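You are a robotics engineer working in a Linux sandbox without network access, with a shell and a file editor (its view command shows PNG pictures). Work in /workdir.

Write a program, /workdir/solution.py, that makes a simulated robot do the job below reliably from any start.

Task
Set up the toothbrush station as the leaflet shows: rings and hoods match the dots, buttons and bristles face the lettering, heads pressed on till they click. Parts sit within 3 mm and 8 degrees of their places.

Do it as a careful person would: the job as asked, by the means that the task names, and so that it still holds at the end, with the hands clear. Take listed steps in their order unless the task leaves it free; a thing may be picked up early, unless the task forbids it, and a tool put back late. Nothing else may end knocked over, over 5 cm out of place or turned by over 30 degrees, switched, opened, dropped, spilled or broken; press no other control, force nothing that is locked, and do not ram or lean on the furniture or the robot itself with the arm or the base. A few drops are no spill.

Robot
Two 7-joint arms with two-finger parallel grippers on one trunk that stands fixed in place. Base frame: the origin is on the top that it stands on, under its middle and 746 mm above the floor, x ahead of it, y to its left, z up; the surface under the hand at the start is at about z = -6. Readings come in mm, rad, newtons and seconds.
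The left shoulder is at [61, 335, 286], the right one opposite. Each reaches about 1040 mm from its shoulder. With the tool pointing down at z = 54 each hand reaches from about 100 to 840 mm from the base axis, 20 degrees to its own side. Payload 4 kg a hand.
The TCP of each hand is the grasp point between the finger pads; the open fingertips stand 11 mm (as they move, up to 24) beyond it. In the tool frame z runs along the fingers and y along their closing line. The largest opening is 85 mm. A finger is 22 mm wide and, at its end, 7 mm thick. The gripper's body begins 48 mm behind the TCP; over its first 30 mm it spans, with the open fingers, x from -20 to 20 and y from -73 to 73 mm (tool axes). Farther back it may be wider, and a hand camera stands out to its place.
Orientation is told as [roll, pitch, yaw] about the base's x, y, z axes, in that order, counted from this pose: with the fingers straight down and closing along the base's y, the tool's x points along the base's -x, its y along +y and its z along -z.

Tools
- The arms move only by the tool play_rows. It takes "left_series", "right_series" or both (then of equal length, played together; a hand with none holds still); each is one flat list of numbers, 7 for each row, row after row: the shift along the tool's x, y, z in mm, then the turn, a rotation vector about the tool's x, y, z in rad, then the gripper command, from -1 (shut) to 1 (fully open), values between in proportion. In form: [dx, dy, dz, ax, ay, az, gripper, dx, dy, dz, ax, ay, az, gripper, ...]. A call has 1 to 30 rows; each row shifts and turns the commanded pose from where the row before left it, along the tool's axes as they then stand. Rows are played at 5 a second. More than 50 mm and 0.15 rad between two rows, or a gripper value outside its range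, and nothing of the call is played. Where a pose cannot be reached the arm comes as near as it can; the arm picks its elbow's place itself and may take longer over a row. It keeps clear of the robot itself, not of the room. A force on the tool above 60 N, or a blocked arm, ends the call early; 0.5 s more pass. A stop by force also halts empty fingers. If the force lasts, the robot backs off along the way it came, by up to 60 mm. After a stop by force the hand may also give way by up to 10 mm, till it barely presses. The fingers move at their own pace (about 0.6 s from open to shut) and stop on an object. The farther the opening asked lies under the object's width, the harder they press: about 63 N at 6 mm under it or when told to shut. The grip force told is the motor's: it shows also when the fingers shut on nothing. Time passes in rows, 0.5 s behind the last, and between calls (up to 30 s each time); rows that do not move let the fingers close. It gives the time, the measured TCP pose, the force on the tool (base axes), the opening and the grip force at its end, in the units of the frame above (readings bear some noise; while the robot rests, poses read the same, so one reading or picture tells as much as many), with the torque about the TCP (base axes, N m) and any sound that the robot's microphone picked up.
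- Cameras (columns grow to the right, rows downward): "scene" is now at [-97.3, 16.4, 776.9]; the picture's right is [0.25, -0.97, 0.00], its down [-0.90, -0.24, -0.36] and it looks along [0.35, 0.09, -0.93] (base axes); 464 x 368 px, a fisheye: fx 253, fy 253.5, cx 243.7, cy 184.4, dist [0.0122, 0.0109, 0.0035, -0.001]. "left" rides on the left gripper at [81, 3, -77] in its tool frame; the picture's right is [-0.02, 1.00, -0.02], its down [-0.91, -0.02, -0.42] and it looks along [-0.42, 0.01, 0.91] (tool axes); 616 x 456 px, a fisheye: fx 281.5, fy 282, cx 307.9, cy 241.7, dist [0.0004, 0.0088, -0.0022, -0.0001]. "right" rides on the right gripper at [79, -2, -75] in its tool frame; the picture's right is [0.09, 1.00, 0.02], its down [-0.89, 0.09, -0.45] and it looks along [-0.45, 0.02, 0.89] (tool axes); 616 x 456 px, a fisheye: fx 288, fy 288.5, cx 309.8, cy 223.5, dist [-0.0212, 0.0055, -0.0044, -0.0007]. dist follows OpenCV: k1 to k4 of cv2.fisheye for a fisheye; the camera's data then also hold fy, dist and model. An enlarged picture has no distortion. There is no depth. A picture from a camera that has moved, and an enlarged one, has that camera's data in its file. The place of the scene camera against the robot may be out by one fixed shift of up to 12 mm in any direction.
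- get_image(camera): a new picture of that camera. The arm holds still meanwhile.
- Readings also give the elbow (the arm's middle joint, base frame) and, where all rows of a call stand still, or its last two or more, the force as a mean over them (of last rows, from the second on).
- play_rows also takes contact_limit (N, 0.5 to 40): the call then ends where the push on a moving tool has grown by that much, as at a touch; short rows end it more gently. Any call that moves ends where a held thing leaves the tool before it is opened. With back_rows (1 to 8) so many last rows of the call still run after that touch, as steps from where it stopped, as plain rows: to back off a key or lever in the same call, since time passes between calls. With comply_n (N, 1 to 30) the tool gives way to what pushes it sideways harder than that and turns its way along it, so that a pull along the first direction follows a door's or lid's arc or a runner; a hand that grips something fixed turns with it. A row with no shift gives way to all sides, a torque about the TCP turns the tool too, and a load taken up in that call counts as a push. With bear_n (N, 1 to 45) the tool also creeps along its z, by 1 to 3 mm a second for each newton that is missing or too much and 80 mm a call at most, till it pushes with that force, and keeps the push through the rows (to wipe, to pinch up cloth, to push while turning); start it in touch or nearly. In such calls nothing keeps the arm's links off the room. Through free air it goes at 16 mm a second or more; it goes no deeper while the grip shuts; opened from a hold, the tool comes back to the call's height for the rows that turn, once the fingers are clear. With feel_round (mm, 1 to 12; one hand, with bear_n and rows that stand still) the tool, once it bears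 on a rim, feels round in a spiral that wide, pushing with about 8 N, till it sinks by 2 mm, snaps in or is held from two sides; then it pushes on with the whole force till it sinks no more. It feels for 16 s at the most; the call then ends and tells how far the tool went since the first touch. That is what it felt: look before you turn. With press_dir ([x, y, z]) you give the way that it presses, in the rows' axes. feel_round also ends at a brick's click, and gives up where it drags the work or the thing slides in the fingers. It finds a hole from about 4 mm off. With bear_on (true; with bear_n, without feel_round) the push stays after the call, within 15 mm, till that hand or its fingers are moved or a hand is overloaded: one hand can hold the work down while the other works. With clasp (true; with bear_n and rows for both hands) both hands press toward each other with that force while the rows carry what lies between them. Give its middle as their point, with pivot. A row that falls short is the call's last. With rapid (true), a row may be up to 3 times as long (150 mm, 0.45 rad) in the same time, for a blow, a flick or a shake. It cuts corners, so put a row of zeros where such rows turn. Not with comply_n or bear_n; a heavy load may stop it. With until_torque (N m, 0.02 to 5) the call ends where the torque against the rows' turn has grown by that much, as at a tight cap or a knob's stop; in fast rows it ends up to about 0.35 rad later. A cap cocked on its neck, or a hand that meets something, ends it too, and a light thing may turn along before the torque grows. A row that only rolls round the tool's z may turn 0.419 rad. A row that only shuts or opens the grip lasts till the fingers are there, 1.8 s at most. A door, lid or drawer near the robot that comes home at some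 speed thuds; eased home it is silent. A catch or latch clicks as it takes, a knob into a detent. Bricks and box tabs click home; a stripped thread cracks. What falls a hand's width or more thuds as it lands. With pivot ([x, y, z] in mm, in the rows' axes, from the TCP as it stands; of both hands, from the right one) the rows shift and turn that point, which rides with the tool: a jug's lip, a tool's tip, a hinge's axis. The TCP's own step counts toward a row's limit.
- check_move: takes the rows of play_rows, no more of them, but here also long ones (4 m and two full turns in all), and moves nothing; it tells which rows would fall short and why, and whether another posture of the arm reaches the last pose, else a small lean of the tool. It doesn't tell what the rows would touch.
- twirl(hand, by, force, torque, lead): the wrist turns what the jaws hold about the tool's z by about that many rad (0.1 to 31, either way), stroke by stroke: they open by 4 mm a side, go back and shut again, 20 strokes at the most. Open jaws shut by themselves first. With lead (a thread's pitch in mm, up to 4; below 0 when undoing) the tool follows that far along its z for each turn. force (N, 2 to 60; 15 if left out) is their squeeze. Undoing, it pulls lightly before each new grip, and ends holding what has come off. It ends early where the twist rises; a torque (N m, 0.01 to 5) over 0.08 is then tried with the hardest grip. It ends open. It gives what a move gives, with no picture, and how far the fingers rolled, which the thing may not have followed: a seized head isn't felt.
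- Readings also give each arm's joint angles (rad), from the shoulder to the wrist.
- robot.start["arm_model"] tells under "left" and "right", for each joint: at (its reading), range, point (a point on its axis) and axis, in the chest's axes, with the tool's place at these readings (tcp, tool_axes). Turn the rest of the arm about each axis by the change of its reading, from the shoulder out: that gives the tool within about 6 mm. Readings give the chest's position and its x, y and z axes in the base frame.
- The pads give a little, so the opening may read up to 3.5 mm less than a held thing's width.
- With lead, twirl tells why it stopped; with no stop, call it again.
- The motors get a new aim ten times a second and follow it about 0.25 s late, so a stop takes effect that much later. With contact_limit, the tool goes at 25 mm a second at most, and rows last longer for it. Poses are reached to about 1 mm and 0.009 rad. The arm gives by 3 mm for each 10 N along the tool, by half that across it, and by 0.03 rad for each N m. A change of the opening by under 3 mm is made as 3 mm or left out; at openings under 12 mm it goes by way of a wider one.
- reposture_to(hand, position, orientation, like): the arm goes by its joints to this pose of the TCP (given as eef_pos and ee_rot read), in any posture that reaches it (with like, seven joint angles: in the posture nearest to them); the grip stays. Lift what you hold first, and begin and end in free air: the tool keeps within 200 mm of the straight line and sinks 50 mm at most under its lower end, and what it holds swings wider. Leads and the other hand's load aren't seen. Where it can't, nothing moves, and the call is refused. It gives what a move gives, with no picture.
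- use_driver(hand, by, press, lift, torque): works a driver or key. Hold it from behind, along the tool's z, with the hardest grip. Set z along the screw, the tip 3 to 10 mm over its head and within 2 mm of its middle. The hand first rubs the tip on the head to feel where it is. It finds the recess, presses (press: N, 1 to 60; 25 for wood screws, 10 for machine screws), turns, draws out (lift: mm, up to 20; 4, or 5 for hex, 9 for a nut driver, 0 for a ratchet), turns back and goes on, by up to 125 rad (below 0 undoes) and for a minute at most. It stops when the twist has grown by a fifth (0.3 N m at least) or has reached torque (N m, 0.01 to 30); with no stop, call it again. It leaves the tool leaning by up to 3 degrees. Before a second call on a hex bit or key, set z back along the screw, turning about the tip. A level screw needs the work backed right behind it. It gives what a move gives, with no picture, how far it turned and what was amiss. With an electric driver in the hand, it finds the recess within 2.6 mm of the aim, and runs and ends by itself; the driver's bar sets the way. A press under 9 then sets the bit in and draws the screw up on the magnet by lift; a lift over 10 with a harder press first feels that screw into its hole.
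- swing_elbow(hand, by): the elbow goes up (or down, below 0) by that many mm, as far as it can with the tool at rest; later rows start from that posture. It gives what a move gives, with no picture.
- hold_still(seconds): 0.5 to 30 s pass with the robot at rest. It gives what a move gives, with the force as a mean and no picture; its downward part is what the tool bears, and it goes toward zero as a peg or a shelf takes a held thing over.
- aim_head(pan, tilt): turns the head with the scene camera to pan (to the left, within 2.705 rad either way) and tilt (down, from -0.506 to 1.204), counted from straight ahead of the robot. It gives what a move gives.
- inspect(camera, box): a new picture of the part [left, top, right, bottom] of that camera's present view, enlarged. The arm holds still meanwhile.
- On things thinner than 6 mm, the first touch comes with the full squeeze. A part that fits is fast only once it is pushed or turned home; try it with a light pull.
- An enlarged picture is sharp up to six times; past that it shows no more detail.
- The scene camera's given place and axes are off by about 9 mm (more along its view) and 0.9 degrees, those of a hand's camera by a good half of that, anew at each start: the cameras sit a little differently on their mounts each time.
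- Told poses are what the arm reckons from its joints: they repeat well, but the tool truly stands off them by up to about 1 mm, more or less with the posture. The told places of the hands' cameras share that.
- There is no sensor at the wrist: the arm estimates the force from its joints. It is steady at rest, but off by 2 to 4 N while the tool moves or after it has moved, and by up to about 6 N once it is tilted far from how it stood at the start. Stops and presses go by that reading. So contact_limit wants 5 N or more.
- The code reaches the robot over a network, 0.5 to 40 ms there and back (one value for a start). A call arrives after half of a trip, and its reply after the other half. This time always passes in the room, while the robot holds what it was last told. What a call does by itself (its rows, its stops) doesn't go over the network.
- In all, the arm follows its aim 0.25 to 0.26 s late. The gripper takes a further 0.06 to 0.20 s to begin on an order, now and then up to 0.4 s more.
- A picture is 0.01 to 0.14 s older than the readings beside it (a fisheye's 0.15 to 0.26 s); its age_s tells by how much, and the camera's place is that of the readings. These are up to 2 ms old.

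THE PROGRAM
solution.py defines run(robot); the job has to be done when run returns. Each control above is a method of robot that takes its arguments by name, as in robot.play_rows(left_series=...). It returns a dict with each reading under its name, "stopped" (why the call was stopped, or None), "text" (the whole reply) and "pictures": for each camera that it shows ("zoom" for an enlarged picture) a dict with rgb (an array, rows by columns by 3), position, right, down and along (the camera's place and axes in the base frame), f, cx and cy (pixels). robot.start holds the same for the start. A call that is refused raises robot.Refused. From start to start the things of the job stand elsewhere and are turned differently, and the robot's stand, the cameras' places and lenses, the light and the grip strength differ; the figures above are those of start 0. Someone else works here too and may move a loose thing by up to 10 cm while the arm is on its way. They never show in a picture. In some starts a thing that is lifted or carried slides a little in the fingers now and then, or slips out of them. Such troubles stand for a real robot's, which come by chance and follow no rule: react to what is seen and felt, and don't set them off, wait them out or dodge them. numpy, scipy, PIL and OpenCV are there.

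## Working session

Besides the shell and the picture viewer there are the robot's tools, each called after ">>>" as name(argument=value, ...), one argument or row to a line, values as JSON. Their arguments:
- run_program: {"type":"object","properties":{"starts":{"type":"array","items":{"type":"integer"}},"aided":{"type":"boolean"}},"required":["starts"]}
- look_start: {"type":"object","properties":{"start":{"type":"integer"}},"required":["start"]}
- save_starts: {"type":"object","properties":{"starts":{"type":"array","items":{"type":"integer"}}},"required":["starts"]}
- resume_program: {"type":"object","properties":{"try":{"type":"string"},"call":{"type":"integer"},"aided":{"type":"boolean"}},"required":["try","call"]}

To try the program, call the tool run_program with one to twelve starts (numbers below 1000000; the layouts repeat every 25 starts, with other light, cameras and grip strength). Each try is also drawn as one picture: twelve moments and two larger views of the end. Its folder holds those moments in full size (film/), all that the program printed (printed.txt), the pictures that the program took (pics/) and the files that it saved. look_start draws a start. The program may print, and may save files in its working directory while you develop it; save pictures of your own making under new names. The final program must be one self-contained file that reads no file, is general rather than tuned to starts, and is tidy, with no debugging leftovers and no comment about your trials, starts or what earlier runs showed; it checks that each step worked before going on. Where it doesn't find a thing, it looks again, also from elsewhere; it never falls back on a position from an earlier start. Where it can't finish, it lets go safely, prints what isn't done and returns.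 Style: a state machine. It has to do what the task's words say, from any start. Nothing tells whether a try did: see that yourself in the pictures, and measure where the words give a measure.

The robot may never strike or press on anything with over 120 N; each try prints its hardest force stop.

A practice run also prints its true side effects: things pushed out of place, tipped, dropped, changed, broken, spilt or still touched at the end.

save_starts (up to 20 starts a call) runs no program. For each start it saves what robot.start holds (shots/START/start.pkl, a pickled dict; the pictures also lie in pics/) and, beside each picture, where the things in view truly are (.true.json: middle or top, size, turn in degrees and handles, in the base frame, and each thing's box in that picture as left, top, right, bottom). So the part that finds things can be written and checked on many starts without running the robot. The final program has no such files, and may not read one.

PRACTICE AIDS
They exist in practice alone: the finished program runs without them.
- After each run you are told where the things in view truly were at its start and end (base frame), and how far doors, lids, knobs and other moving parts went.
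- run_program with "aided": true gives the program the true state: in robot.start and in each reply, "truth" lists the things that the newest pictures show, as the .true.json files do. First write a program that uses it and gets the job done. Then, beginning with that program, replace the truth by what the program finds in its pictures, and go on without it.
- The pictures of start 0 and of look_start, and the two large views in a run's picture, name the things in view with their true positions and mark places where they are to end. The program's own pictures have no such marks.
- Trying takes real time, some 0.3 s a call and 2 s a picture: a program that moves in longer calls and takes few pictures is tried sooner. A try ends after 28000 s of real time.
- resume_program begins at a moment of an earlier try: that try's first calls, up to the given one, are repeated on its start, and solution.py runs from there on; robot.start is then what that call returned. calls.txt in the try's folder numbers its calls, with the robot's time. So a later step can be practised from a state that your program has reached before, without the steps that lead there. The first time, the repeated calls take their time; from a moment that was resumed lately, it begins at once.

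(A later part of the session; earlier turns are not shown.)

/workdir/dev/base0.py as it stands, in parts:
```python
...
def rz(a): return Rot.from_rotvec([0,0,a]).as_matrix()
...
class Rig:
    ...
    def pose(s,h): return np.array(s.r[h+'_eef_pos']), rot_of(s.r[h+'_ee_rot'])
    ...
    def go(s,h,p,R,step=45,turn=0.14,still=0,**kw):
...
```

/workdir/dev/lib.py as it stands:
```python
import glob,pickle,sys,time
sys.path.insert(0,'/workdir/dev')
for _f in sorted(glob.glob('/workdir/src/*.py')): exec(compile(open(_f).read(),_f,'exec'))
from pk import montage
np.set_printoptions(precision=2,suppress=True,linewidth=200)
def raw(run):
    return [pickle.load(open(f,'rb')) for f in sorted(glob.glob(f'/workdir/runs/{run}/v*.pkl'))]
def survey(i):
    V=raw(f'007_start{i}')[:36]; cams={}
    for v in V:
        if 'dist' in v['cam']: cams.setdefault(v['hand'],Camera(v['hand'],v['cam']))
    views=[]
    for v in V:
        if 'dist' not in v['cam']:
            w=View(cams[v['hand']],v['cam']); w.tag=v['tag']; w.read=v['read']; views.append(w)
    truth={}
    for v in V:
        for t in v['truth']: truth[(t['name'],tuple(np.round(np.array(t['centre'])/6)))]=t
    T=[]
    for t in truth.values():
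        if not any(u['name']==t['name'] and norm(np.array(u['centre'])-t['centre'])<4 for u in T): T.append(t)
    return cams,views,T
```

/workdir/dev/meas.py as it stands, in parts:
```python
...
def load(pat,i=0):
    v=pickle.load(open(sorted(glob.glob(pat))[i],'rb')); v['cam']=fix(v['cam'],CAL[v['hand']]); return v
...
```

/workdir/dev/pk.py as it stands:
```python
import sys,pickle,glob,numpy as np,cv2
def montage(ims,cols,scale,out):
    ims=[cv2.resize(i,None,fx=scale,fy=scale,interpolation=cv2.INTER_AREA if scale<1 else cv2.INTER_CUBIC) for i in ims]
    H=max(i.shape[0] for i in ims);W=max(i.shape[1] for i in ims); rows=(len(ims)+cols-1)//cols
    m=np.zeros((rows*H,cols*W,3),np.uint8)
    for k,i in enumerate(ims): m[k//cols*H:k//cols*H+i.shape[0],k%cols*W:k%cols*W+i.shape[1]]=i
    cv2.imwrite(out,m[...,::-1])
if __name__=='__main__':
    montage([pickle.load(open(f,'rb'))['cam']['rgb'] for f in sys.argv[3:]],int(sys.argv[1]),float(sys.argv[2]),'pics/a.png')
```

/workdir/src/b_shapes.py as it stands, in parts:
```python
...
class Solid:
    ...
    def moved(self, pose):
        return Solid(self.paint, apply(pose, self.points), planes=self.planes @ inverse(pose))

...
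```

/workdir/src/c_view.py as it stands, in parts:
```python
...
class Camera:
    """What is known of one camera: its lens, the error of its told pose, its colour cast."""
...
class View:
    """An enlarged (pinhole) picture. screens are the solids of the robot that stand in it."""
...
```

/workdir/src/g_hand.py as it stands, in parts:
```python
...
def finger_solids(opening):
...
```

>>> run_program(
  starts=[2,7,8],
  aided=true,
)

```text
start 2: the program ran to its end; ended at 43 s after 11 calls; force stops 0; side effects: none; picture: runs/010_start2/film.png
truly, at the start (base frame, mm): toothbrush handle middle [304.0, 289.0, 74.0], turned 81.0 degrees; red ring middle [331.0, -489.0, -6.0], turned -156.0 degrees; red hood middle [204.0, -540.0, 4.0], turned 17.0 degrees; toothbrush handle middle [293.0, 236.0, 74.0], turned 137.0 degrees; yellow ring middle [411.0, -443.0, -6.0], turned 136.0 degrees; yellow hood middle [74.0, -473.0, 4.0], turned -148.0 degrees; toothbrush handle middle [282.0, 183.0, 74.0], turned -90.0 degrees; green ring middle [195.0, -445.0, 4.0], turned 46.0 degrees; green hood middle [188.0, -486.0, 14.0], turned 91.0 degrees; toothbrush handle middle [271.0, 130.0, 74.0], turned -153.0 degrees; blue ring middle [361.0, -181.0, -6.0], turned -76.0 degrees; blue hood middle [356.0, -272.0, 4.0], turned -108.0 degrees; rinsing beaker middle [431.0, 212.0, 28.0], turned 45.0 degrees; rinsing beaker middle [402.0, 94.0, 28.0], turned 86.0 degrees; floss tray middle [334.0, -402.0, 7.0], turned -109.0 degrees; sand timer middle [115.0, 122.0, 25.0], turned 36.0 degrees
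truly, at the end (base frame, mm): toothbrush handle middle [304.0, 289.0, 74.0], turned 81.0 degrees; red ring middle [331.0, -489.0, -6.0], turned -156.0 degrees; red hood middle [204.0, -540.0, 4.0], turned 17.0 degrees; toothbrush handle middle [293.0, 236.0, 74.0], turned 137.0 degrees; yellow ring middle [411.0, -443.0, -6.0], turned 136.0 degrees; yellow hood middle [74.0, -473.0, 4.0], turned -148.0 degrees; toothbrush handle middle [282.0, 183.0, 74.0], turned -90.0 degrees; green ring middle [195.0, -445.0, 4.0], turned 46.0 degrees; green hood middle [188.0, -486.0, 14.0], turned 91.0 degrees; toothbrush handle middle [271.0, 130.0, 74.0], turned -153.0 degrees; blue ring middle [361.0, -181.0, -6.0], turned -76.0 degrees; blue hood middle [356.0, -272.0, 4.0], turned -108.0 degrees; rinsing beaker middle [431.0, 212.0, 28.0], turned 45.0 degrees; rinsing beaker middle [402.0, 94.0, 28.0], turned 86.0 degrees; floss tray middle [334.0, -402.0, 7.0], turned -109.0 degrees; sand timer middle [115.0, 122.0, 25.0], turned 36.0 degrees
-216.6, 329.0]
left_ee_rot: [0.046, -0.185, 1.379]
left_ft_force: [0.5, 0.6, -0.1]
left_ft_torque: [-0.13, 0.09, 0.06]
left_opening: 85.1
left_gripper_force: 0.1
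left_joint angles: [1.288, 0.913, 0.14, 0.367, -0.056, 2.047, 0.545]
left_elbow: [158.1, 11.0, 543.0]
left hand out of reach, approached as far as the arm can: row 10 (row 10: joint 6 at its end (1 is at the shoulder); short by 4.0 mm and 0.07 rad)
right_eef_pos: [259.6, -485.4, 350.0]
right_ee_rot: [0.003, -0.002, -3.142]
right_ft_force: [1.1, 1.4, -0.7]
right_ft_torque: [-0.21, 0.09, -0.04]
right_opening: 85.1
right_gripper_force: 0.1
right_joint angles: [-0.651, -0.14, 0.01, 1.848, 0.005, 1.433, 0.661]
right_elbow: [10.2, -299.2, 703.0]
left joints allow a turn about the tool's z of: [2.618, -3.665]
chest position: [0.1, -0.1, 285.7]
chest axes: [[1.0, 0.0, 0.0], [0.0, 1.0, 0.0], [0.0, 0.0, 1.0]]
head pan, tilt: [0.0, 1.049]

wall 19.555062770843506

start 7: the program ran to its end; ended at 548 s after 370 calls; force stops 0; side effects: none; picture: runs/010_start7/film.png
truly, at the start (base frame, mm): toothbrush handle middle [207.0, 356.0, 77.0], turned -80.0 degrees; red ring middle [168.0, -504.0, -3.0], turned 94.0 degrees; red hood middle [486.0, -283.0, 7.0], turned -158.0 degrees; toothbrush handle middle [198.0, 302.0, 77.0], turned 130.0 degrees; yellow ring middle [364.0, -180.0, -3.0], turned 23.0 degrees; yellow hood middle [414.0, -297.0, 7.0], turned -5.0 degrees; toothbrush handle middle [190.0, 248.0, 77.0], turned 108.0 degrees; green ring middle [319.0, -581.0, -3.0], turned -66.0 degrees; green hood middle [473.0, -433.0, 7.0], turned -84.0 degrees; toothbrush handle middle [181.0, 194.0, 77.0], turned -114.0 degrees; blue ring middle [253.0, -510.0, -3.0], turned 107.0 degrees; blue hood middle [170.0, -377.0, 7.0], turned -11.0 degrees; rinsing beaker middle [342.0, 362.0, 31.0], turned -20.0 degrees; rinsing beaker middle [385.0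, 283.0, 31.0], turned -42.0 degrees; floss tray middle [55.0, -156.0, 9.0], turned 32.0 degrees; sand timer middle [40.0, 124.0, 28.0], turned 94.0 degrees
truly, at the end (base frame, mm): toothbrush handle middle [135.0, -95.0, 5.0], turned 143.0 degrees; red ring middle [274.0, -15.0, 14.0], turned 2.0 degrees; red hood middle [486.0, -283.0, 7.0], turned -158.0 degrees; toothbrush handle middle [266.0, 30.0, 117.0], turned -83.0 degrees; yellow ring middle [267.0, -27.0, 15.0], turned 8.0 degrees; yellow hood middle [414.0, -297.0, 7.0], turned -5.0 degrees; toothbrush handle middle [273.0, -73.0, 83.0], turned -85.0 degrees; green ring middle [274.0, -73.0, 133.0], turned 0.0 degrees; green hood middle [268.0, -71.0, 152.0], turned -87.0 degrees; toothbrush handle middle [273.0, -120.0, 83.0], turned -88.0 degrees; blue ring middle [274.0, -120.0, 133.0], turned -69.0 degrees; blue hood middle [268.0, -123.0, 152.0], turned -86.0 degrees; rinsing beaker middle [239.0, 84.0, 42.0], turned -86.0 degrees; rinsing beaker middle [249.0, -180.0, 42.0], turned -102.0 degrees; floss tray middle [207.0, -21.0, 21.0], turned -88.0 degrees; sand timer middle [211.0, -120.0, 39.0], turned 61.0 degrees
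wall 425.84383487701416

start 8: the program ran to its end; ended at 562 s after 399 calls; force stops 0; side effects: none; picture: runs/010_start8/film.png
truly, at the start (base frame, mm): toothbrush handle middle [314.0, 412.0, 76.0], turned 43.0 degrees; red ring middle [430.0, -170.0, -1.0], turned -17.0 degrees; red hood middle [153.0, -220.0, 9.0], turned -13.0 degrees; toothbrush handle middle [299.0, 362.0, 76.0], turned 169.0 degrees; yellow ring middle [210.0, -135.0, -1.0], turned -17.0 degrees; yellow hood middle [209.0, -476.0, 9.0], turned 161.0 degrees; toothbrush handle middle [285.0, 312.0, 76.0], turned 83.0 degrees; green ring middle [128.0, -389.0, -1.0], turned 160.0 degrees; green hood middle [389.0, -491.0, 9.0], turned -62.0 degrees; toothbrush handle middle [270.0, 261.0, 77.0], turned -3.0 degrees; blue ring middle [214.0, -337.0, -1.0], turned 73.0 degrees; blue hood middle [228.0, -390.0, 9.0], turned -16.0 degrees; rinsing beaker middle [144.0, 50.0, 32.0], turned 126.0 degrees; rinsing beaker middle [419.0, 311.0, 32.0], turned -179.0 degrees; floss tray middle [575.0, -340.0, 11.0], turned 164.0 degrees; sand timer middle [67.0, 225.0, 29.0], turned -105.0 degrees
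truly, at the end (base frame, mm): toothbrush handle middle [342.0, -84.0, 82.0], turned -86.0 degrees; red ring middle [332.0, 56.0, 130.0], turned -25.0 degrees; red hood middle [337.0, 56.0, 148.0], turned -89.0 degrees; toothbrush handle middle [332.0, 56.0, 82.0], turned -86.0 degrees; yellow ring middle [335.0, 8.0, 130.0], turned 50.0 degrees; yellow hood middle [336.0, 5.0, 148.0], turned -76.0 degrees; toothbrush handle middle [339.0, -36.0, 82.0], turned -86.0 degrees; green ring middle [339.0, -37.0, 130.0], turned 94.0 degrees; green hood middle [334.0, -37.0, 148.0], turned 97.0 degrees; toothbrush handle middle [335.0, 9.0, 82.0], turned -86.0 degrees; blue ring middle [342.0, -84.0, 130.0], turned -26.0 degrees; blue hood middle [337.0, -88.0, 148.0], turned 98.0 degrees; rinsing beaker middle [320.0, -143.0, 43.0], turned 79.0 degrees; rinsing beaker middle [301.0, 109.0, 43.0], turned 139.0 degrees; floss tray middle [274.0, 9.0, 22.0], turned -86.0 degrees; sand timer middle [281.0, -87.0, 40.0], turned -132.0 degrees
Traceback (most recent call last):
  File "solution.py", line 811, in run
    try: run2(robot)
         ~~~~^^^^^^^
  File "solution.py", line 914, in run2
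    a.reposture(at_height(P,350)); a.look(ball(C,130))
    ~~~~~~~~~~~^^^^^^^^^^^^^^^^^^
  File "solution.py", line 615, in reposture
    like = self.posture(pose) * self.senses
           ~~~~~~~~~~~~~~~~~~~^~~~~~~~~~~~~
TypeError: unsupported operand type(s) for *: 'NoneType' and 'float'

wall 438.8739309310913
```

```bash
cd /workdir && grep -v "^   \|^can True\|^moved \[0. 0. 0.\]\|^err" runs/010_start7/log.txt | cut -c1-210 | head -62; grep -h "^can" runs/010_start7/log.txt | head -3; grep -h "heard\|left the" runs/010_start[78]/log.txt | cut -c1-30,150-300
```

```text
CAL 23 0.17393865952147575 [243.89 -47.76  -6.41] 0.9809211815551973
CAL 20 0.181667910339345 [244.44 -48.68  -8.12] 0.9737492379570394
['handle', 'red ring', 'red hood', 'handle', 'yellow ring', 'yellow hood', 'handle', 'green ring', 'green hood', 'handle', 'blue ring', 'blue hood', 'beaker', 'beaker', 'tray', 'timer']
== timer right cost 2.0 tilt 0.00 w 23.45604503414684 37 grasp [ 0.    0.   76.54] plan 0.4s
held [ 209.58 -120.35   85.65] [([209.0, -120.0, 84.0], 61.0, 0)]
contact [0.65 0.27 1.66]
RESULT timer [ 71.84 -36.53  12.41] [ 72. -37.  12.] yaw 149.2 0
== tray left cost 2.8 tilt 0.00 w 31.274726712195786 45 grasp [ 0.    0.   49.62] plan 2.0s
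held [207.8  -19.97  68.1 ] [([208.0, -21.0, 67.0], -87.0, 0)]
contact [-0.14 -0.57  1.32]
RESULT tray [-28.75 -35.66  10.65] [-30. -37.  10.] yaw 0.2 0
== beaker left cost 1.8 tilt 0.00 w 52.28743372195233 66 grasp [ 0.    0.   74.13] plan 0.3s
held [ 248.74 -180.32   90.19] [([249.0, -181.0, 90.0], -103.0, 0)]
contact [ 0.19 -0.5   1.41]
RESULT beaker [135.41   0.08  10.65] [135.   0.  10.] yaw -13.8 0
== beaker left cost 1.5 tilt 0.00 w 52.28743372195233 66 grasp [ 0.    0.   74.13] plan 0.0s
held [240.74  85.05  90.29] [([241.0, 85.0, 90.0], -88.0, 1)]
contact [0.13 0.31 1.31]
RESULT beaker [-134.86    1.15   10.65] [-135.    0.   10.] yaw 0.2 0
== handle left cost 4.3 tilt 0.25 w 28.342721082927433 42 grasp [  3.14   0.   117.87] plan 1.4s
twist -14.882137246204211 14.882137246204211
[([207.0, 356.0, 77.0], -80.0, 0), ([198.0, 302.0, 78.0], 136.0, 0), ([190.0, 248.0, 77.0], 108.0, 0), ([181.0, 194.0, 112.0], -99.0, 1)]
held [ 274.18 -120.35  129.13] [([274.0, -121.0, 129.0], -88.0, 1)]
contact [-0.04  0.2   3.13]
RESULT handle [75.   26.95 10.65] [75. 28.  8.] yaw 0.2 0
== handle left cost 4.8 tilt 0.50 w 28.342721082927433 42 grasp [ -6.09  -0.   116.71] plan 0.5s
twist 27.117862753795773 -27.117862753795773
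[([207.0, 356.0, 77.0], -80.0, 0), ([198.0, 302.0, 78.0], 138.0, 0), ([191.0, 248.0, 112.0], 81.0, 1), ([273.0, -120.0, 83.0], -88.0, 0)]
held [272.27 -70.53 129.37] [([273.0, -72.0, 131.0], -87.0, 1)]
contact [-0.83 -0.76  1.79]
RESULT handle [26.94 28.78 10.65] [25. 28.  8.] yaw 1.2 0
== handle left cost 4.9 tilt 0.50 w 28.342721082927433 42 grasp [ -6.09   0.   116.71] plan 0.3s
twist 57.11786275379579 -57.11786275379579
[([248.0, 323.0, 111.0], -138.0, 0), ([198.0, 301.0, 112.0], 81.0, 0), ([273.0, -73.0, 83.0], -87.0, 0), ([273.0, -120.0, 83.0], -88.0, 0)]
held [270.63 -21.45 130.76] [([271.0, -22.0, 131.0], -88.0, 0)]
contact [ 5.72 -1.19 36.49]
RESULT handle [-23.04  33.75  43.4 ] [-25.  28.   8.] yaw -1.8 8
== handle left cost 8.9 tilt 0.50 w 23.260577992195618 37 grasp [  0.     6.24 137.5 ] plan 0.2s
moved [  69. -380.   38.]
== handle left cost 2.5 tilt 0.00 w 28.342721082927433 42 grasp [  0.     0.   118.26] plan 0.1s
twist 9.117862753795771 -9.117862753795771
[([135.0, -95.0, 5.0], 143.0, 90), ([274.0, -24.0, 150.0], -99.0, 6), ([273.0, -73.0, 83.0], -85.0, 0), ([273.0, -120.0, 83.0], -88.0, 0)]
held [268.06  26.41 129.91] [([267.0, 26.0, 131.0], -88.0, 5)]
contact [ 0.25 -0.33 35.63]
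RESULT handle [-74.47  27.52  43.4 ] [-75.  28.   8.] yaw 0.2 7
== red ring right cost 6.1 tilt 0.25 w 20.91497348878093 35 grasp [ 3.25 -0.   27.23] plan 1.9s
held [269.49  26.18 191.58] [([270.0, 26.0, 191.0], -73.0, 0)]
contact [ 2.12 -0.48 45.78]
== yellow ring left cost 9.4 tilt 0.25 w 20.91497348878093 35 grasp [ 3.25  0.   27.23] plan 2.2s
held [270.32 -22.33 194.48] [([271.0, -23.0, 193.0], 47.0, 0)]
contact [ 0.2  -0.12 -6.73]
RESULT yellow ring [-20.32  24.44   6.56] [-25.    28.   138.65] yaw 96.2 90
== green ring right cost 3.9 tilt 0.00 w 20.91497348878093 35 grasp [ 0.    0.   26.12] plan 1.9s
held [272.27 -72.14 191.78] [([272.0, -72.0, 192.0], 2.0, 0)]
contact [1.03 0.42 1.69]
RESULT green ring [ 24.82  29.47 140.3 ] [ 25.    28.   138.65] yaw 89.2 0
== blue ring right cost 5.6 tilt 0.25 w 20.91497348878093 35 grasp [ 3.25  0.   27.23] plan 0.3s
held [ 274.13 -121.    192.57] [([274.0, -122.0, 192.0], -73.0, 0)]
contact [0.27 0.52 2.58]
RESULT blue ring [ 73.91  27.9  140.3 ] [ 75.    28.   138.65] yaw 19.2 0
NO PLAN head None
NO PLAN head None
can True 0.22637104988098145
can True 0.2411501407623291
can True 0.08645462989807129
   #189 305.8 play 29  l [270.]  ['heard: thud']
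   #252 383.6 play 1  r [267.7'heard: thud']
   #274 413.4 play 1  l [268.4ard: thud']
```

View /workdir/runs/010_start7/film.png

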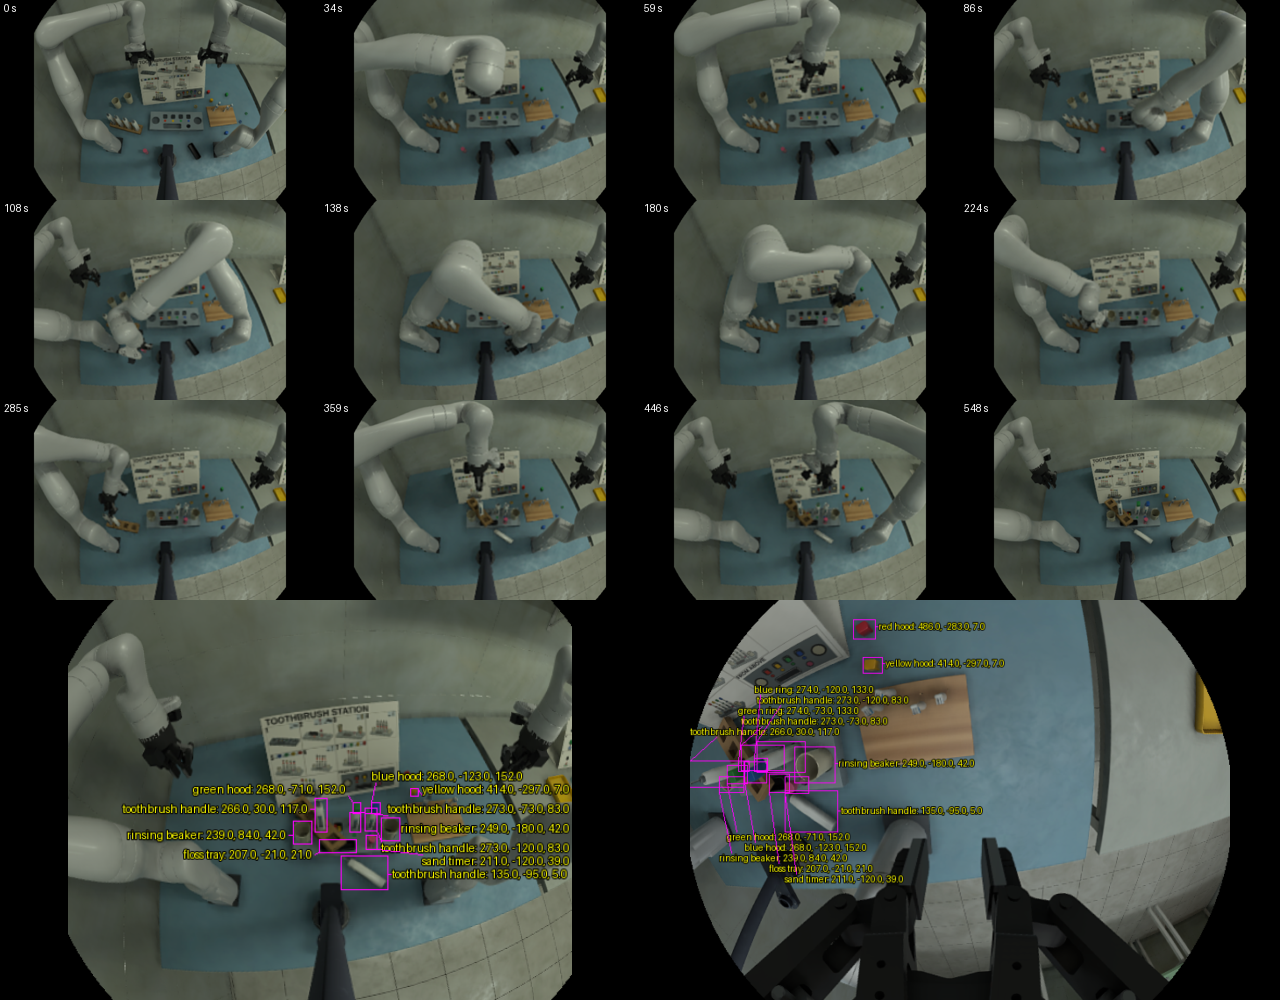

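```bash
cd /workdir && grep -B7 -A6 "^twist 57" runs/010_start7/log.txt | cut -c1-170; grep "RESULT\|twist\|moved\|^==" runs/010_start8/log.txt | grep -v "moved \[0. 0. 0" | cut -c1-75; grep "^err" runs/010_start8/log.txt | cut -c1-60 | head -16; python - <<'E'
import pickle,glob
for f in sorted(glob.glob('runs/010_start8/v*.pkl')):
    v=pickle.load(open(f,'rb')); h=[(t['centre'],t['yaw'],t['size']) for t in v['truth'] if 'head' in t['name']]
    if len(h)==4: print(f,v['tag'],len(v['truth']),h,v['pose'][:3,3]); break
E
```

```text
   #179 286.2 play 3  l [200.2, 296.7, 188.1] [0.002, -0.501, 2.27] F [-0.7, -0.1, 1.2] Tz 0.11 o 42.4 0.0 q [0.3, 0.2, -0.2, 2.3, 0.2, 1.2, 0.2]  
   look #180 handle_pre
moved [0. 0. 0.]
   #181 289.8 play 15 {'contact_limit': 8} l [202.8, 298.3, 116.3] [0.004, -0.503, 2.41] F [-1.1, -1.1, 1.5] Tz 0.12 o 42.4 0.0 q [0.3, 0.4, -0.2, 2.3, 0.2, 0.9, 0.0]  
   #182 291.4 play 1  l [202.8, 298.3, 116.4] [0.004, -0.501, 2.412] F [-0.9, -1.0, 1.6] Tz 0.15 o 28.3 56.8 q [0.3, 0.4, -0.2, 2.3, 0.2, 0.9, 0.0]  
   #183 292.5 play 3  l [202.8, 298.3, 116.4] [0.004, -0.501, 2.412] F [-0.8, -0.9, 1.5] Tz 0.17 o 28.3 56.9 q [0.3, 0.4, -0.2, 2.3, 0.2, 0.9, 0.0]  
   look #184 handle_grip
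twist 57.11786275379579 -57.11786275379579
   #185 296.7 play 17  l [197.4, 295.0, 116.2] [0.0, -0.497, 1.419] F [0.1, 1.0, 1.0] Tz 0.16 o 28.3 57.3 q [0.4, 0.4, -0.8, 2.5, 0.7, 0.9, -0.1]  
   look #186 twisted
   #187 299.2 play 10  l [196.9, 296.0, 150.6] [0.002, -0.497, 1.417] F [-0.1, 1.7, -3.2] Tz 0.11 o 28.3 56.7 q [0.3, 0.3, -0.8, 2.5, 0.5, 1.0, 0.2]  
   look #188 raised
[([248.0, 323.0, 111.0], -138.0, 0), ([198.0, 301.0, 112.0], 81.0, 0), ([273.0, -73.0, 83.0], -87.0, 0), ([273.0, -120.0, 83.0], -88.0, 0)]
   #189 305.8 play 29  l [270.6, -15.2, 298.9] [0.0, -0.501, -1.529] F [1.0, -1.7, -6.2] Tz 0.13 o 28.3 57.0 q [-0.1, 0.0, -0.9, 2.0, -0.4, 0.8, -2.1]  ['heard: thud']
== timer right cost 4.0 tilt 0.25 w 22.37589319283598 36 grasp [ 3.23  0.  
RESULT timer [ 72.31 -37.15  13.57] [ 72. -37.  12.] yaw -46.3 0
== tray right cost 3.6 tilt 0.00 w 29.834524257114644 44 grasp [ 0.    0.  
RESULT tray [-30.93 -36.83  13.57] [-30. -37.  10.] yaw -0.3 0
== beaker right cost 1.5 tilt 0.00 w 49.87959524236354 64 grasp [ 0.   0.  
RESULT beaker [135.37   0.01  13.57] [135.   0.  10.] yaw 164.7 0
== beaker left cost 1.4 tilt 0.00 w 49.87959524236354 64 grasp [ 0.   0.  7
RESULT beaker [-134.75   -0.3    11.89] [-135.    0.   10.] yaw 224.7 0
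== handle left cost 2.1 tilt 0.00 w 27.037537608010147 41 grasp [  0.     0
twist -30.75436695452574 30.75436695452574
   look #138 twisted
RESULT handle [74.92 28.39 11.89] [75. 28.  8.] yaw -0.3 0
== handle left cost 2.8 tilt 0.00 w 27.037537608010147 41 grasp [  0.     0
twist 9.245633045474268 -9.245633045474268
   look #163 twisted
RESULT handle [23.34 28.95 11.89] [25. 28.  8.] yaw -0.3 0
== handle left cost 2.4 tilt 0.00 w 27.037537608010147 41 grasp [  0.     0
twist -78.75436695452574 -11.24563304547427
   look #187 twisted
RESULT handle [-25.11  28.21  11.89] [-25.  28.   8.] yaw -0.3 0
== handle left cost 3.2 tilt 0.00 w 27.037537608010147 41 grasp [  0.     0
moved [ 0. -1.  0.]
twist -84.75436695452574 -5.2456330454742615
   look #211 twisted
RESULT handle [-75.62  28.69  11.89] [-75.  28.   8.] yaw -0.3 0
== red ring left cost 5.3 tilt 0.25 w 19.951838096945416 34 grasp [ 3.26  0
RESULT red ring [-75.62  28.69 139.53] [-75.    28.   139.89] yaw 61.7 0
== yellow ring left cost 3.3 tilt 0.00 w 19.951838096945416 34 grasp [ 0.  
RESULT yellow ring [-24.04  28.13 139.53] [-25.    28.   139.89] yaw 135.7 
== green ring right cost 6.8 tilt 0.65 w 19.951838096945416 34 grasp [ 7.96
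RESULT green ring [ 23.55  28.95 141.2 ] [ 25.    28.   139.89] yaw 179.7 0
== blue ring right cost 6.0 tilt 0.50 w 19.951838096945416 34 grasp [ 6.31 
RESULT blue ring [ 74.06  28.33 141.2 ] [ 75.    28.   139.89] yaw 59.7 0
== red hood left cost 2.7 tilt 0.00 w 20.977399868283733 35 grasp [ 0.    0
RESULT red hood [-75.23  34.04 148.11] [-75.    23.75 198.89] yaw -3.3 1
== yellow hood right cost 3.9 tilt 0.25 w 20.977399868283733 35 grasp [ 3.2
RESULT yellow hood [-21.61  29.15 149.78] [-25.    23.75 198.89] yaw 9.7 2
== green hood right cost 2.1 tilt 0.00 w 20.977399868283733 35 grasp [ 0.  
RESULT green hood [ 23.14  23.6  149.78] [ 25.    23.75 198.89] yaw 182.7 1
== blue hood right cost 4.1 tilt 0.25 w 20.977399868283733 35 grasp [ 3.25 
RESULT blue hood [ 77.93  22.66 148.71] [ 75.    23.75 198.89] yaw 183.7 8
err [ 0.41 -0.45 25.9 ] [ 0.19 -0.15 26.72]
err [-0.61  0.28 28.2 ] [-0.19  0.32 27.85]
err [ 0.44  0.36 28.53] [-0.24  0.25 27.82]
err [ 0.53 -0.35 28.47] [ 0.07 -0.05 28.49]
err [-0.34  0.3  30.13] [-0.06  0.9  29.75]
err [ 0.37 -0.19 30.03] [-0.37 -0.31 30.05]
err [-0.41  0.41 30.33] [-0.39 -0.42 31.25]
err [ 0.2  -0.18 30.73] [-0.4  -0.72 30.35]
err [ 0.05 -0.24 39.8 ] [ 0.05  1.04 39.62]
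err [ 0.69 -0.39 38.7 ] [ 0.21 -0.72 39.23]
err [ 0.17  0.06 39.45] [-1.68  0.03 38.48]
err [ 0.57 -0.21 39.53] [-0.26  0.61 39.2 ]
err [ 0.35 -0.29 31.48] [-0.65 -0.1  30.53]
err [-0.19 -0.1  32.25] [-0.91  0.3  32.06]
err [ 0.33 -0.88 31.55] [-0.93 -1.12 34.16]
err [-0.46 -0.74 32.15] [-0.14 -1.07 34.35]
```

```bash
cd /workdir && cat > dev/e7.py <<'E'
def run(robot):
    g=Rig(robot); h='left'; g.g[h]=20.3/42.5-1
    def say(s,h,tag=''):
        r=s.r; print(tag[:3],r[h+'_eef_pos'],r[h+'_ee_rot'][2],'F',r[h+'_ft_force'],'T',r[h+'_ft_torque'],r['stopped'])
    Rig.say=say
    def tr(): print([(t['centre'],t['yaw'],t['tilt']) for t in robot.get_image(camera=h)['truth'] if 'handle' in t['name'] and t['centre'][1]>100])
    p,R=g.pose(h); c=np.array([198,302.,0]); tr()
    p1=p-[0,0,6]; g.go(h,p1,R,step=3,still=2)
    for k in range(1,6):
        Q=rz(-k*0.2); 
        w=R.T@np.array([0,0,-0.2/3]); rows=[]
        for j in range(3): rows+=list(R.T@(rz(-0.2/3)@(p-c)-(p-c)))+list(w)+[g.g[h]]
        g.r=robot.play_rows(left_series=[float(v) for v in rows]); g.say(h,'tw'); tr()
    p,R=g.pose(h); g.go(h,p+[0,0,40],R,step=5,still=2); tr()
E
cat dev/base0.py dev/e7.py > solution.py
```

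```text
(no output)
```

>>> resume_program(
  try="010_start7",
  call=183,
  aided=true,
)

```text
start 7: the program ran to its end; ended at 304 s after 16 calls; force stops 0; side effects: tb handle1 is still touched; picture: runs/011_start7/film.png
truly, at the start (base frame, mm): toothbrush handle middle [207.0, 356.0, 77.0], turned -80.0 degrees; red ring middle [168.0, -504.0, -3.0], turned 94.0 degrees; red hood middle [486.0, -283.0, 7.0], turned -158.0 degrees; toothbrush handle middle [198.0, 302.0, 77.0], turned 130.0 degrees; yellow ring middle [364.0, -180.0, -3.0], turned 23.0 degrees; yellow hood middle [414.0, -297.0, 7.0], turned -5.0 degrees; toothbrush handle middle [190.0, 248.0, 77.0], turned 108.0 degrees; green ring middle [319.0, -581.0, -3.0], turned -66.0 degrees; green hood middle [473.0, -433.0, 7.0], turned -84.0 degrees; toothbrush handle middle [181.0, 194.0, 77.0], turned -114.0 degrees; blue ring middle [253.0, -510.0, -3.0], turned 107.0 degrees; blue hood middle [170.0, -377.0, 7.0], turned -11.0 degrees; rinsing beaker middle [342.0, 362.0, 31.0], turned -20.0 degrees; rinsing beaker middle [385.0, 283.0, 31.0], turned -42.0 degrees; floss tray middle [55.0, -156.0, 9.0], turned 32.0 degrees; sand timer middle [40.0, 124.0, 28.0], turned 94.0 degrees
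truly, at the end (base frame, mm): toothbrush handle middle [248.0, 326.0, 112.0], turned -137.0 degrees; red ring middle [168.0, -504.0, -3.0], turned 94.0 degrees; red hood middle [486.0, -283.0, 7.0], turned -158.0 degrees; toothbrush handle middle [198.0, 303.0, 112.0], turned 80.0 degrees; yellow ring middle [364.0, -180.0, -3.0], turned 23.0 degrees; yellow hood middle [414.0, -297.0, 7.0], turned -5.0 degrees; toothbrush handle middle [273.0, -73.0, 83.0], turned -87.0 degrees; green ring middle [319.0, -581.0, -3.0], turned -66.0 degrees; green hood middle [473.0, -433.0, 7.0], turned -84.0 degrees; toothbrush handle middle [273.0, -120.0, 83.0], turned -88.0 degrees; blue ring middle [253.0, -510.0, -3.0], turned 107.0 degrees; blue hood middle [170.0, -377.0, 7.0], turned -11.0 degrees; rinsing beaker middle [240.0, 84.0, 42.0], turned -88.0 degrees; rinsing beaker middle [249.0, -180.0, 42.0], turned -102.0 degrees; floss tray middle [208.0, -21.0, 21.0], turned -88.0 degrees; sand timer middle [211.0, -120.0, 39.0], turned 61.0 degrees
[([207.0, 356.0, 77.0], -81.0, 0), ([199.0, 302.0, 78.0], 138.0, 0)]
go  [203.1, 298.4, 116.2] 2.412 F [-0.6, -0.9, 19.9] T [0.11, -0.09, 0.16] None
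tw [201.2, 298.3, 115.8] 2.22 F [-0.8, -0.4, 19.0] T [-0.12, 0.06, 0.54] None
[([215.0, 355.0, 77.0], -90.0, 0), ([198.0, 303.0, 77.0], 127.0, 0)]
tw [200.7, 297.2, 115.3] 2.026 F [-0.2, 0.1, 17.9] T [-0.02, 0.22, 0.4] None
[([225.0, 350.0, 77.0], -101.0, 0), ([198.0, 302.0, 77.0], 116.0, 0)]
tw [199.3, 296.7, 115.0] 1.827 F [0.1, 1.2, 17.7] T [-0.19, 0.13, 0.47] None
[([233.0, 344.0, 77.0], -112.0, 0), ([198.0, 302.0, 77.0], 104.0, 0)]
tw [198.2, 296.6, 115.2] 1.623 F [0.9, 1.2, 19.7] T [-0.2, 0.04, 0.48] None
[([241.0, 337.0, 77.0], -123.0, 0), ([198.0, 303.0, 77.0], 93.0, 0)]
tw [197.0, 296.2, 115.2] 1.421 F [-2.8, 0.1, 19.4] T [-0.22, 0.09, 0.36] None
[([246.0, 327.0, 77.0], -135.0, 0), ([198.0, 302.0, 77.0], 81.0, 0)]
go  [197.4, 296.8, 150.5] 1.412 F [0.1, 1.1, -4.4] T [-0.2, 0.07, 0.07] None
[([248.0, 326.0, 112.0], -137.0, 0), ([198.0, 303.0, 112.0], 80.0, 0)]
```

```bash
cd /workdir && sed -i 's/-0\.2\/3/0.115\/3/g' dev/e7.py && cat dev/base0.py dev/e7.py > solution.py
```

```text
(no output)
```

>>> resume_program(
  try="010_start7",
  call=183,
  aided=true,
)

```text
start 7: the program ran to its end; ended at 302 s after 16 calls; force stops 0; side effects: tb handle1 is still touched; picture: runs/012_start7/film.png
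truly, at the start (base frame, mm): toothbrush handle middle [207.0, 356.0, 77.0], turned -80.0 degrees; red ring middle [168.0, -504.0, -3.0], turned 94.0 degrees; red hood middle [486.0, -283.0, 7.0], turned -158.0 degrees; toothbrush handle middle [198.0, 302.0, 77.0], turned 130.0 degrees; yellow ring middle [364.0, -180.0, -3.0], turned 23.0 degrees; yellow hood middle [414.0, -297.0, 7.0], turned -5.0 degrees; toothbrush handle middle [190.0, 248.0, 77.0], turned 108.0 degrees; green ring middle [319.0, -581.0, -3.0], turned -66.0 degrees; green hood middle [473.0, -433.0, 7.0], turned -84.0 degrees; toothbrush handle middle [181.0, 194.0, 77.0], turned -114.0 degrees; blue ring middle [253.0, -510.0, -3.0], turned 107.0 degrees; blue hood middle [170.0, -377.0, 7.0], turned -11.0 degrees; rinsing beaker middle [342.0, 362.0, 31.0], turned -20.0 degrees; rinsing beaker middle [385.0, 283.0, 31.0], turned -42.0 degrees; floss tray middle [55.0, -156.0, 9.0], turned 32.0 degrees; sand timer middle [40.0, 124.0, 28.0], turned 94.0 degrees
truly, at the end (base frame, mm): toothbrush handle middle [179.0, 353.0, 112.0], turned -50.0 degrees; red ring middle [168.0, -504.0, -3.0], turned 94.0 degrees; red hood middle [486.0, -283.0, 7.0], turned -158.0 degrees; toothbrush handle middle [199.0, 302.0, 112.0], turned 170.0 degrees; yellow ring middle [364.0, -180.0, -3.0], turned 23.0 degrees; yellow hood middle [414.0, -297.0, 7.0], turned -5.0 degrees; toothbrush handle middle [273.0, -73.0, 83.0], turned -87.0 degrees; green ring middle [319.0, -581.0, -3.0], turned -66.0 degrees; green hood middle [473.0, -433.0, 7.0], turned -84.0 degrees; toothbrush handle middle [273.0, -120.0, 83.0], turned -88.0 degrees; blue ring middle [253.0, -510.0, -3.0], turned 107.0 degrees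; blue hood middle [170.0, -377.0, 7.0], turned -11.0 degrees; rinsing beaker middle [240.0, 84.0, 42.0], turned -88.0 degrees; rinsing beaker middle [249.0, -180.0, 42.0], turned -102.0 degrees; floss tray middle [208.0, -21.0, 21.0], turned -88.0 degrees; sand timer middle [211.0, -120.0, 39.0], turned 61.0 degrees
[([207.0, 356.0, 77.0], -81.0, 0), ([199.0, 302.0, 78.0], 138.0, 0)]
go  [203.1, 298.4, 116.2] 2.412 F [-0.6, -0.9, 19.9] T [0.11, -0.09, 0.16] None
tw [203.6, 298.6, 115.8] 2.512 F [1.0, -0.8, 17.8] T [0.07, -0.22, -0.14] None
[([204.0, 356.0, 77.0], -76.0, 0), ([199.0, 302.0, 77.0], 143.0, 0)]
tw [203.8, 299.7, 115.6] 2.623 F [0.9, -2.1, 16.7] T [0.23, -0.04, -0.34] None
[([198.0, 357.0, 77.0], -71.0, 0), ([199.0, 303.0, 77.0], 150.0, 0)]
tw [204.0, 300.0, 115.4] 2.74 F [0.2, -1.7, 16.5] T [0.18, 0.04, -0.42] None
[([193.0, 356.0, 77.0], -65.0, 0), ([199.0, 302.0, 77.0], 156.0, 0)]
tw [204.2, 300.8, 115.3] 2.859 F [0.3, -1.7, 17.2] T [0.24, -0.04, -0.33] None
[([187.0, 355.0, 77.0], -58.0, 0), ([199.0, 302.0, 77.0], 163.0, 0)]
tw [204.5, 301.3, 115.2] 2.97 F [-0.7, -1.4, 17.0] T [0.23, -0.32, -0.43] None
[([181.0, 354.0, 77.0], -52.0, 0), ([199.0, 302.0, 77.0], 170.0, 0)]
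go  [203.9, 301.5, 150.7] 2.986 F [0.1, -1.9, -4.3] T [0.22, 0.01, -0.09] None
[([179.0, 353.0, 112.0], -50.0, 0), ([199.0, 302.0, 112.0], 170.0, 0)]
```

```bash
cd /workdir && cat >> dev/lib.py <<'E'
_C={}
def load(run,tags=None,nums=None):
    out=[]
    for f in sorted(glob.glob(f'/workdir/runs/{run}/v*.pkl')):
        n=int(f[-8:-4])
        if nums is not None and n not in nums: continue
        d=pickle.load(open(f,'rb'))
        if tags is not None and not any(t in d['tag'] for t in tags): continue
        d['cam']['rgb']=cv2.imdecode(d['cam']['rgb'],1)
        c=Camera.__new__(Camera); c.name=d['hand']; c.correction=d['correction']; c.white=d['white']; c.bias=d.get('bias',np.zeros(3))
        v=View(c,d['cam'],[s.moved(d['pose']) for s in finger_solids(round(d['opening']))]); v.raw=d['cam']['rgb']; v.tag=d['tag']; v.number=n; v.truth=d['truth']; v.tool=d['pose']; v.opening=d['opening']; out.append(v)
    return out
def label(im,t):
    im=np.ascontiguousarray(im); cv2.putText(im,t,(5,24),0,0.8,(255,255,0),2); return im
def gain(im): return np.clip(im*(200/np.percentile(im,99)),0,255).astype(np.uint8)
E
cat > dev/show.py <<'E'
from lib import *
a=sys.argv; nums=[int(x) for x in a[4:] if x.isdigit()] or None; tags=[x for x in a[4:] if not x.isdigit()] or None
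montage([label(gain(v.raw),f'{v.number} {v.tag}') for v in load(a[1],tags,nums)],int(a[2]),float(a[3]),'/workdir/pics/a.png')
E
python dev/show.py 010_start7 4 0.65 handle_pre raised
```

```text
(no output)
```

View /workdir/pics/a.png

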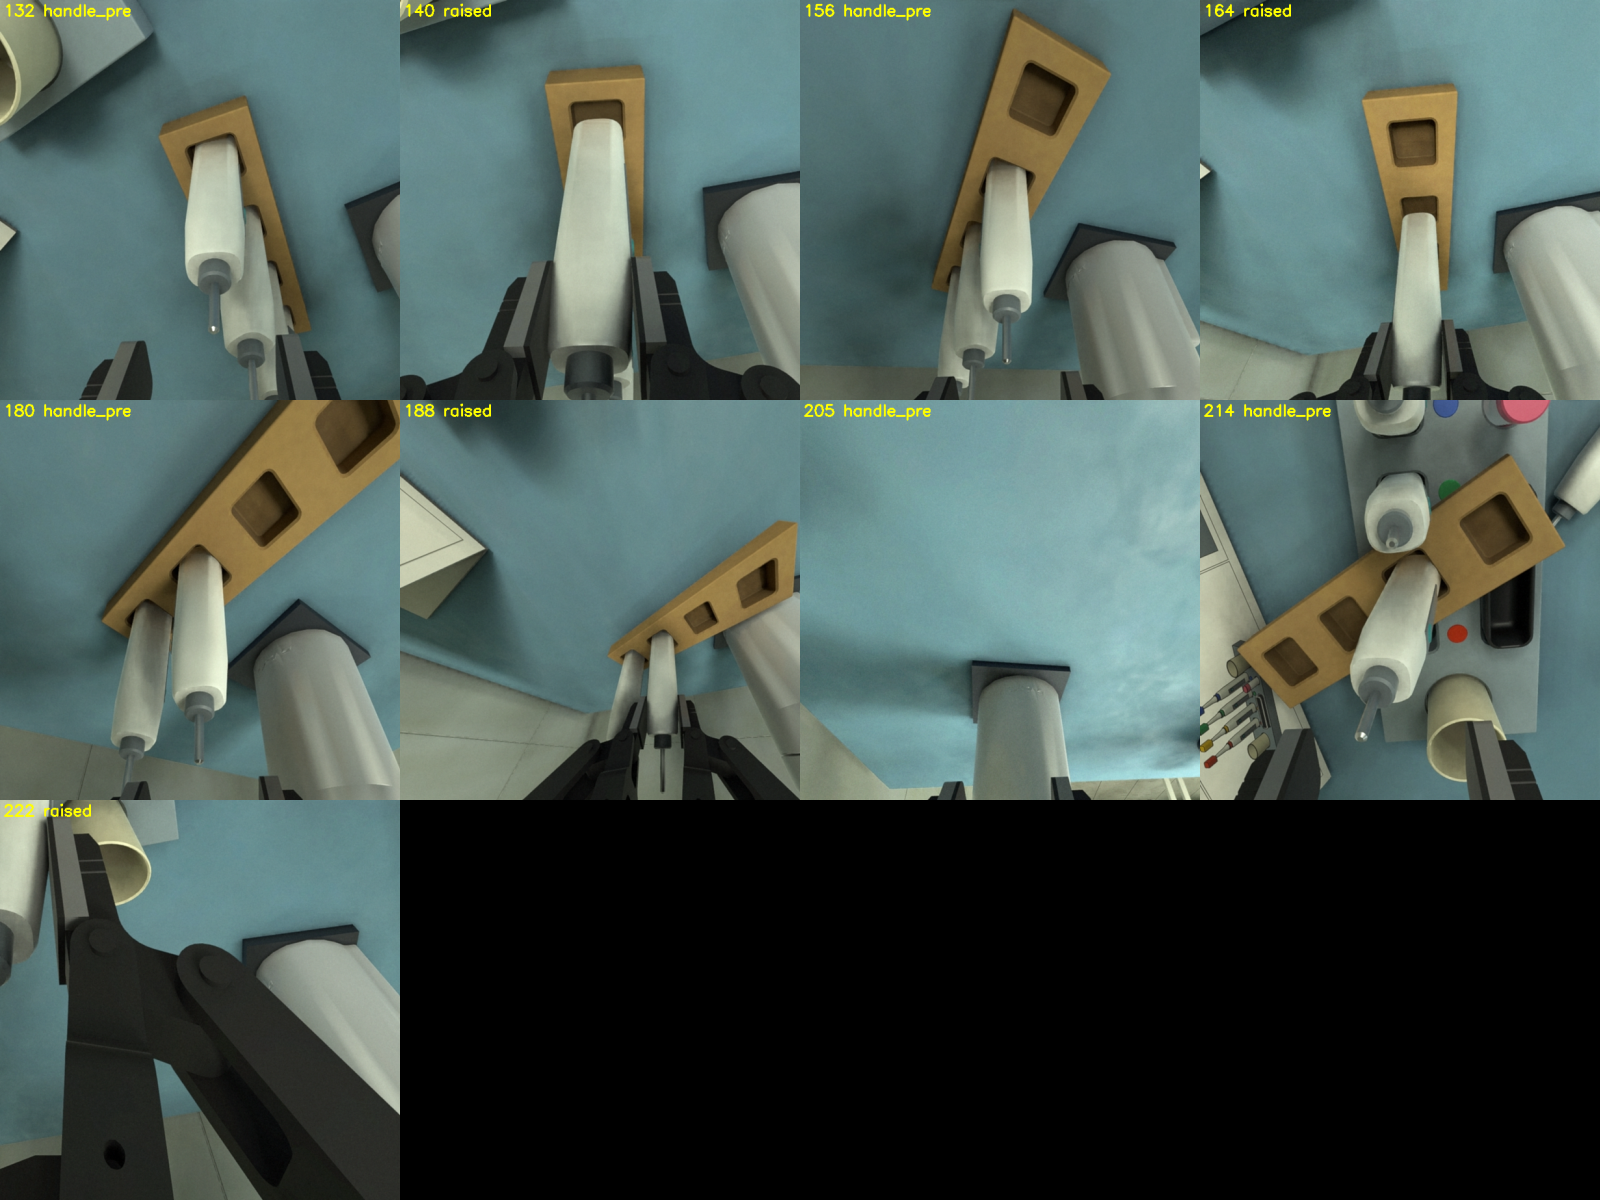

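```bash
cd /workdir && cat > dev/e7.py <<'E'
def run(robot):
    g=Rig(robot); h='left'; g.g[h]=-1
    def say(s,h,tag=''):
        r=s.r; print(tag[:3],r[h+'_eef_pos'],r[h+'_ee_rot'][2],'F',r[h+'_ft_force'],'T',r[h+'_ft_torque'],r[h+'_opening'],r['stopped'])
    Rig.say=say
    def tr(): print([(t['centre'],t['yaw'],t['tilt']) for t in robot.get_image(camera=h)['truth'] if 'handle' in t['name'] and t['centre'][1]>100])
    p,R=g.pose(h); c=np.array([198,302.,0]); tr()
    p1=p-[0,0,14]; g.go(h,p1,R,step=3,still=2); tr()
    for d in(1,1,1,-1,-1,-1,-1,-1,1,1):
        a=d*0.05
        w=R.T@np.array([0,0,a]); rows=[]
        for j in range(3): rows+=list(R.T@(rz(a)@(p-c)-(p-c)))+list(w)+[g.g[h]]
        g.r=robot.play_rows(left_series=[float(v) for v in rows]); g.say(h,'tw'); tr()
E
cat dev/base0.py dev/e7.py > solution.py
```

```text
(no output)
```

>>> resume_program(
  try="010_start7",
  call=183,
  aided=true,
)

```text
start 7: the program ran to its end; ended at 306 s after 25 calls; force stops 0; side effects: tb handle1 is still touched; picture: runs/013_start7/film.png
truly, at the start (base frame, mm): toothbrush handle middle [207.0, 356.0, 77.0], turned -80.0 degrees; red ring middle [168.0, -504.0, -3.0], turned 94.0 degrees; red hood middle [486.0, -283.0, 7.0], turned -158.0 degrees; toothbrush handle middle [198.0, 302.0, 77.0], turned 130.0 degrees; yellow ring middle [364.0, -180.0, -3.0], turned 23.0 degrees; yellow hood middle [414.0, -297.0, 7.0], turned -5.0 degrees; toothbrush handle middle [190.0, 248.0, 77.0], turned 108.0 degrees; green ring middle [319.0, -581.0, -3.0], turned -66.0 degrees; green hood middle [473.0, -433.0, 7.0], turned -84.0 degrees; toothbrush handle middle [181.0, 194.0, 77.0], turned -114.0 degrees; blue ring middle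 [253.0, -510.0, -3.0], turned 107.0 degrees; blue hood middle [170.0, -377.0, 7.0], turned -11.0 degrees; rinsing beaker middle [342.0, 362.0, 31.0], turned -20.0 degrees; rinsing beaker middle [385.0, 283.0, 31.0], turned -42.0 degrees; floss tray middle [55.0, -156.0, 9.0], turned 32.0 degrees; sand timer middle [40.0, 124.0, 28.0], turned 94.0 degrees
truly, at the end (base frame, mm): toothbrush handle middle [211.0, 356.0, 77.0], turned -83.0 degrees; red ring middle [168.0, -504.0, -3.0], turned 94.0 degrees; red hood middle [486.0, -283.0, 7.0], turned -158.0 degrees; toothbrush handle middle [200.0, 303.0, 77.0], turned 136.0 degrees; yellow ring middle [364.0, -180.0, -3.0], turned 23.0 degrees; yellow hood middle [414.0, -297.0, 7.0], turned -5.0 degrees; toothbrush handle middle [273.0, -73.0, 83.0], turned -87.0 degrees; green ring middle [319.0, -581.0, -3.0], turned -66.0 degrees; green hood middle [473.0, -433.0, 7.0], turned -84.0 degrees; toothbrush handle middle [273.0, -120.0, 83.0], turned -88.0 degrees; blue ring middle [253.0, -510.0, -3.0], turned 107.0 degrees; blue hood middle [170.0, -377.0, 7.0], turned -11.0 degrees; rinsing beaker middle [240.0, 84.0, 42.0], turned -88.0 degrees; rinsing beaker middle [249.0, -180.0, 42.0], turned -102.0 degrees; floss tray middle [208.0, -21.0, 21.0], turned -88.0 degrees; sand timer middle [211.0, -120.0, 39.0], turned 61.0 degrees
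[([207.0, 356.0, 77.0], -81.0, 0), ([199.0, 302.0, 78.0], 138.0, 0)]
go  [202.9, 298.6, 115.4] 2.412 F [-0.1, -2.3, 43.1] T [-0.02, -0.05, 0.16] 28.3 None
[([207.0, 356.0, 77.0], -81.0, 0), ([199.0, 302.0, 77.0], 138.0, 0)]
tw [204.2, 299.0, 115.0] 2.526 F [1.6, -2.3, 42.0] T [0.25, -0.02, -0.86] 28.3 None
[([205.0, 357.0, 77.0], -76.0, 0), ([200.0, 303.0, 77.0], 144.0, 0)]
tw [204.5, 300.3, 115.0] 2.684 F [1.5, -1.2, 42.5] T [0.4, 0.08, -0.78] 28.3 None
[([198.0, 357.0, 77.0], -69.0, 0), ([200.0, 303.0, 77.0], 153.0, 0)]
tw [204.7, 301.3, 114.9] 2.853 F [1.0, -1.9, 42.5] T [0.13, 0.08, -0.15] 28.3 None
[([196.0, 357.0, 77.0], -67.0, 0), ([199.0, 303.0, 77.0], 162.0, 0)]
tw [203.8, 299.9, 114.7] 2.728 F [-0.2, 0.0, 41.1] T [0.02, 0.23, 0.66] 28.3 None
[([196.0, 357.0, 77.0], -68.0, 0), ([199.0, 302.0, 77.0], 156.0, 0)]
tw [201.8, 300.0, 114.4] 2.585 F [-0.6, -1.0, 39.0] T [0.4, 0.47, 0.52] 28.3 None
[([198.0, 357.0, 77.0], -73.0, 0), ([197.0, 303.0, 77.0], 148.0, 0)]
tw [201.4, 299.2, 114.5] 2.435 F [-1.3, -0.3, 39.2] T [0.22, 0.33, 0.63] 28.3 None
[([204.0, 357.0, 77.0], -79.0, 0), ([197.0, 303.0, 77.0], 139.0, 0)]
tw [200.7, 298.8, 114.7] 2.285 F [-1.2, -1.0, 40.3] T [0.12, 0.34, 0.88] 28.3 None
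[([210.0, 356.0, 77.0], -86.0, 0), ([197.0, 303.0, 77.0], 131.0, 0)]
tw [199.8, 298.7, 114.4] 2.138 F [-1.4, 0.3, 39.3] T [0.33, 0.26, 0.8] 28.3 None
[([216.0, 355.0, 77.0], -93.0, 0), ([197.0, 304.0, 77.0], 122.0, 0)]
tw [202.6, 298.3, 114.3] 2.239 F [1.5, 0.7, 40.1] T [0.16, -0.04, -0.39] 28.3 None
[([216.0, 355.0, 77.0], -89.0, 0), ([199.0, 303.0, 77.0], 128.0, 0)]
tw [203.9, 298.5, 114.5] 2.386 F [1.2, -0.7, 38.9] T [0.3, -0.07, -0.6] 28.3 None
[([211.0, 356.0, 77.0], -83.0, 0), ([200.0, 303.0, 77.0], 136.0, 0)]
```

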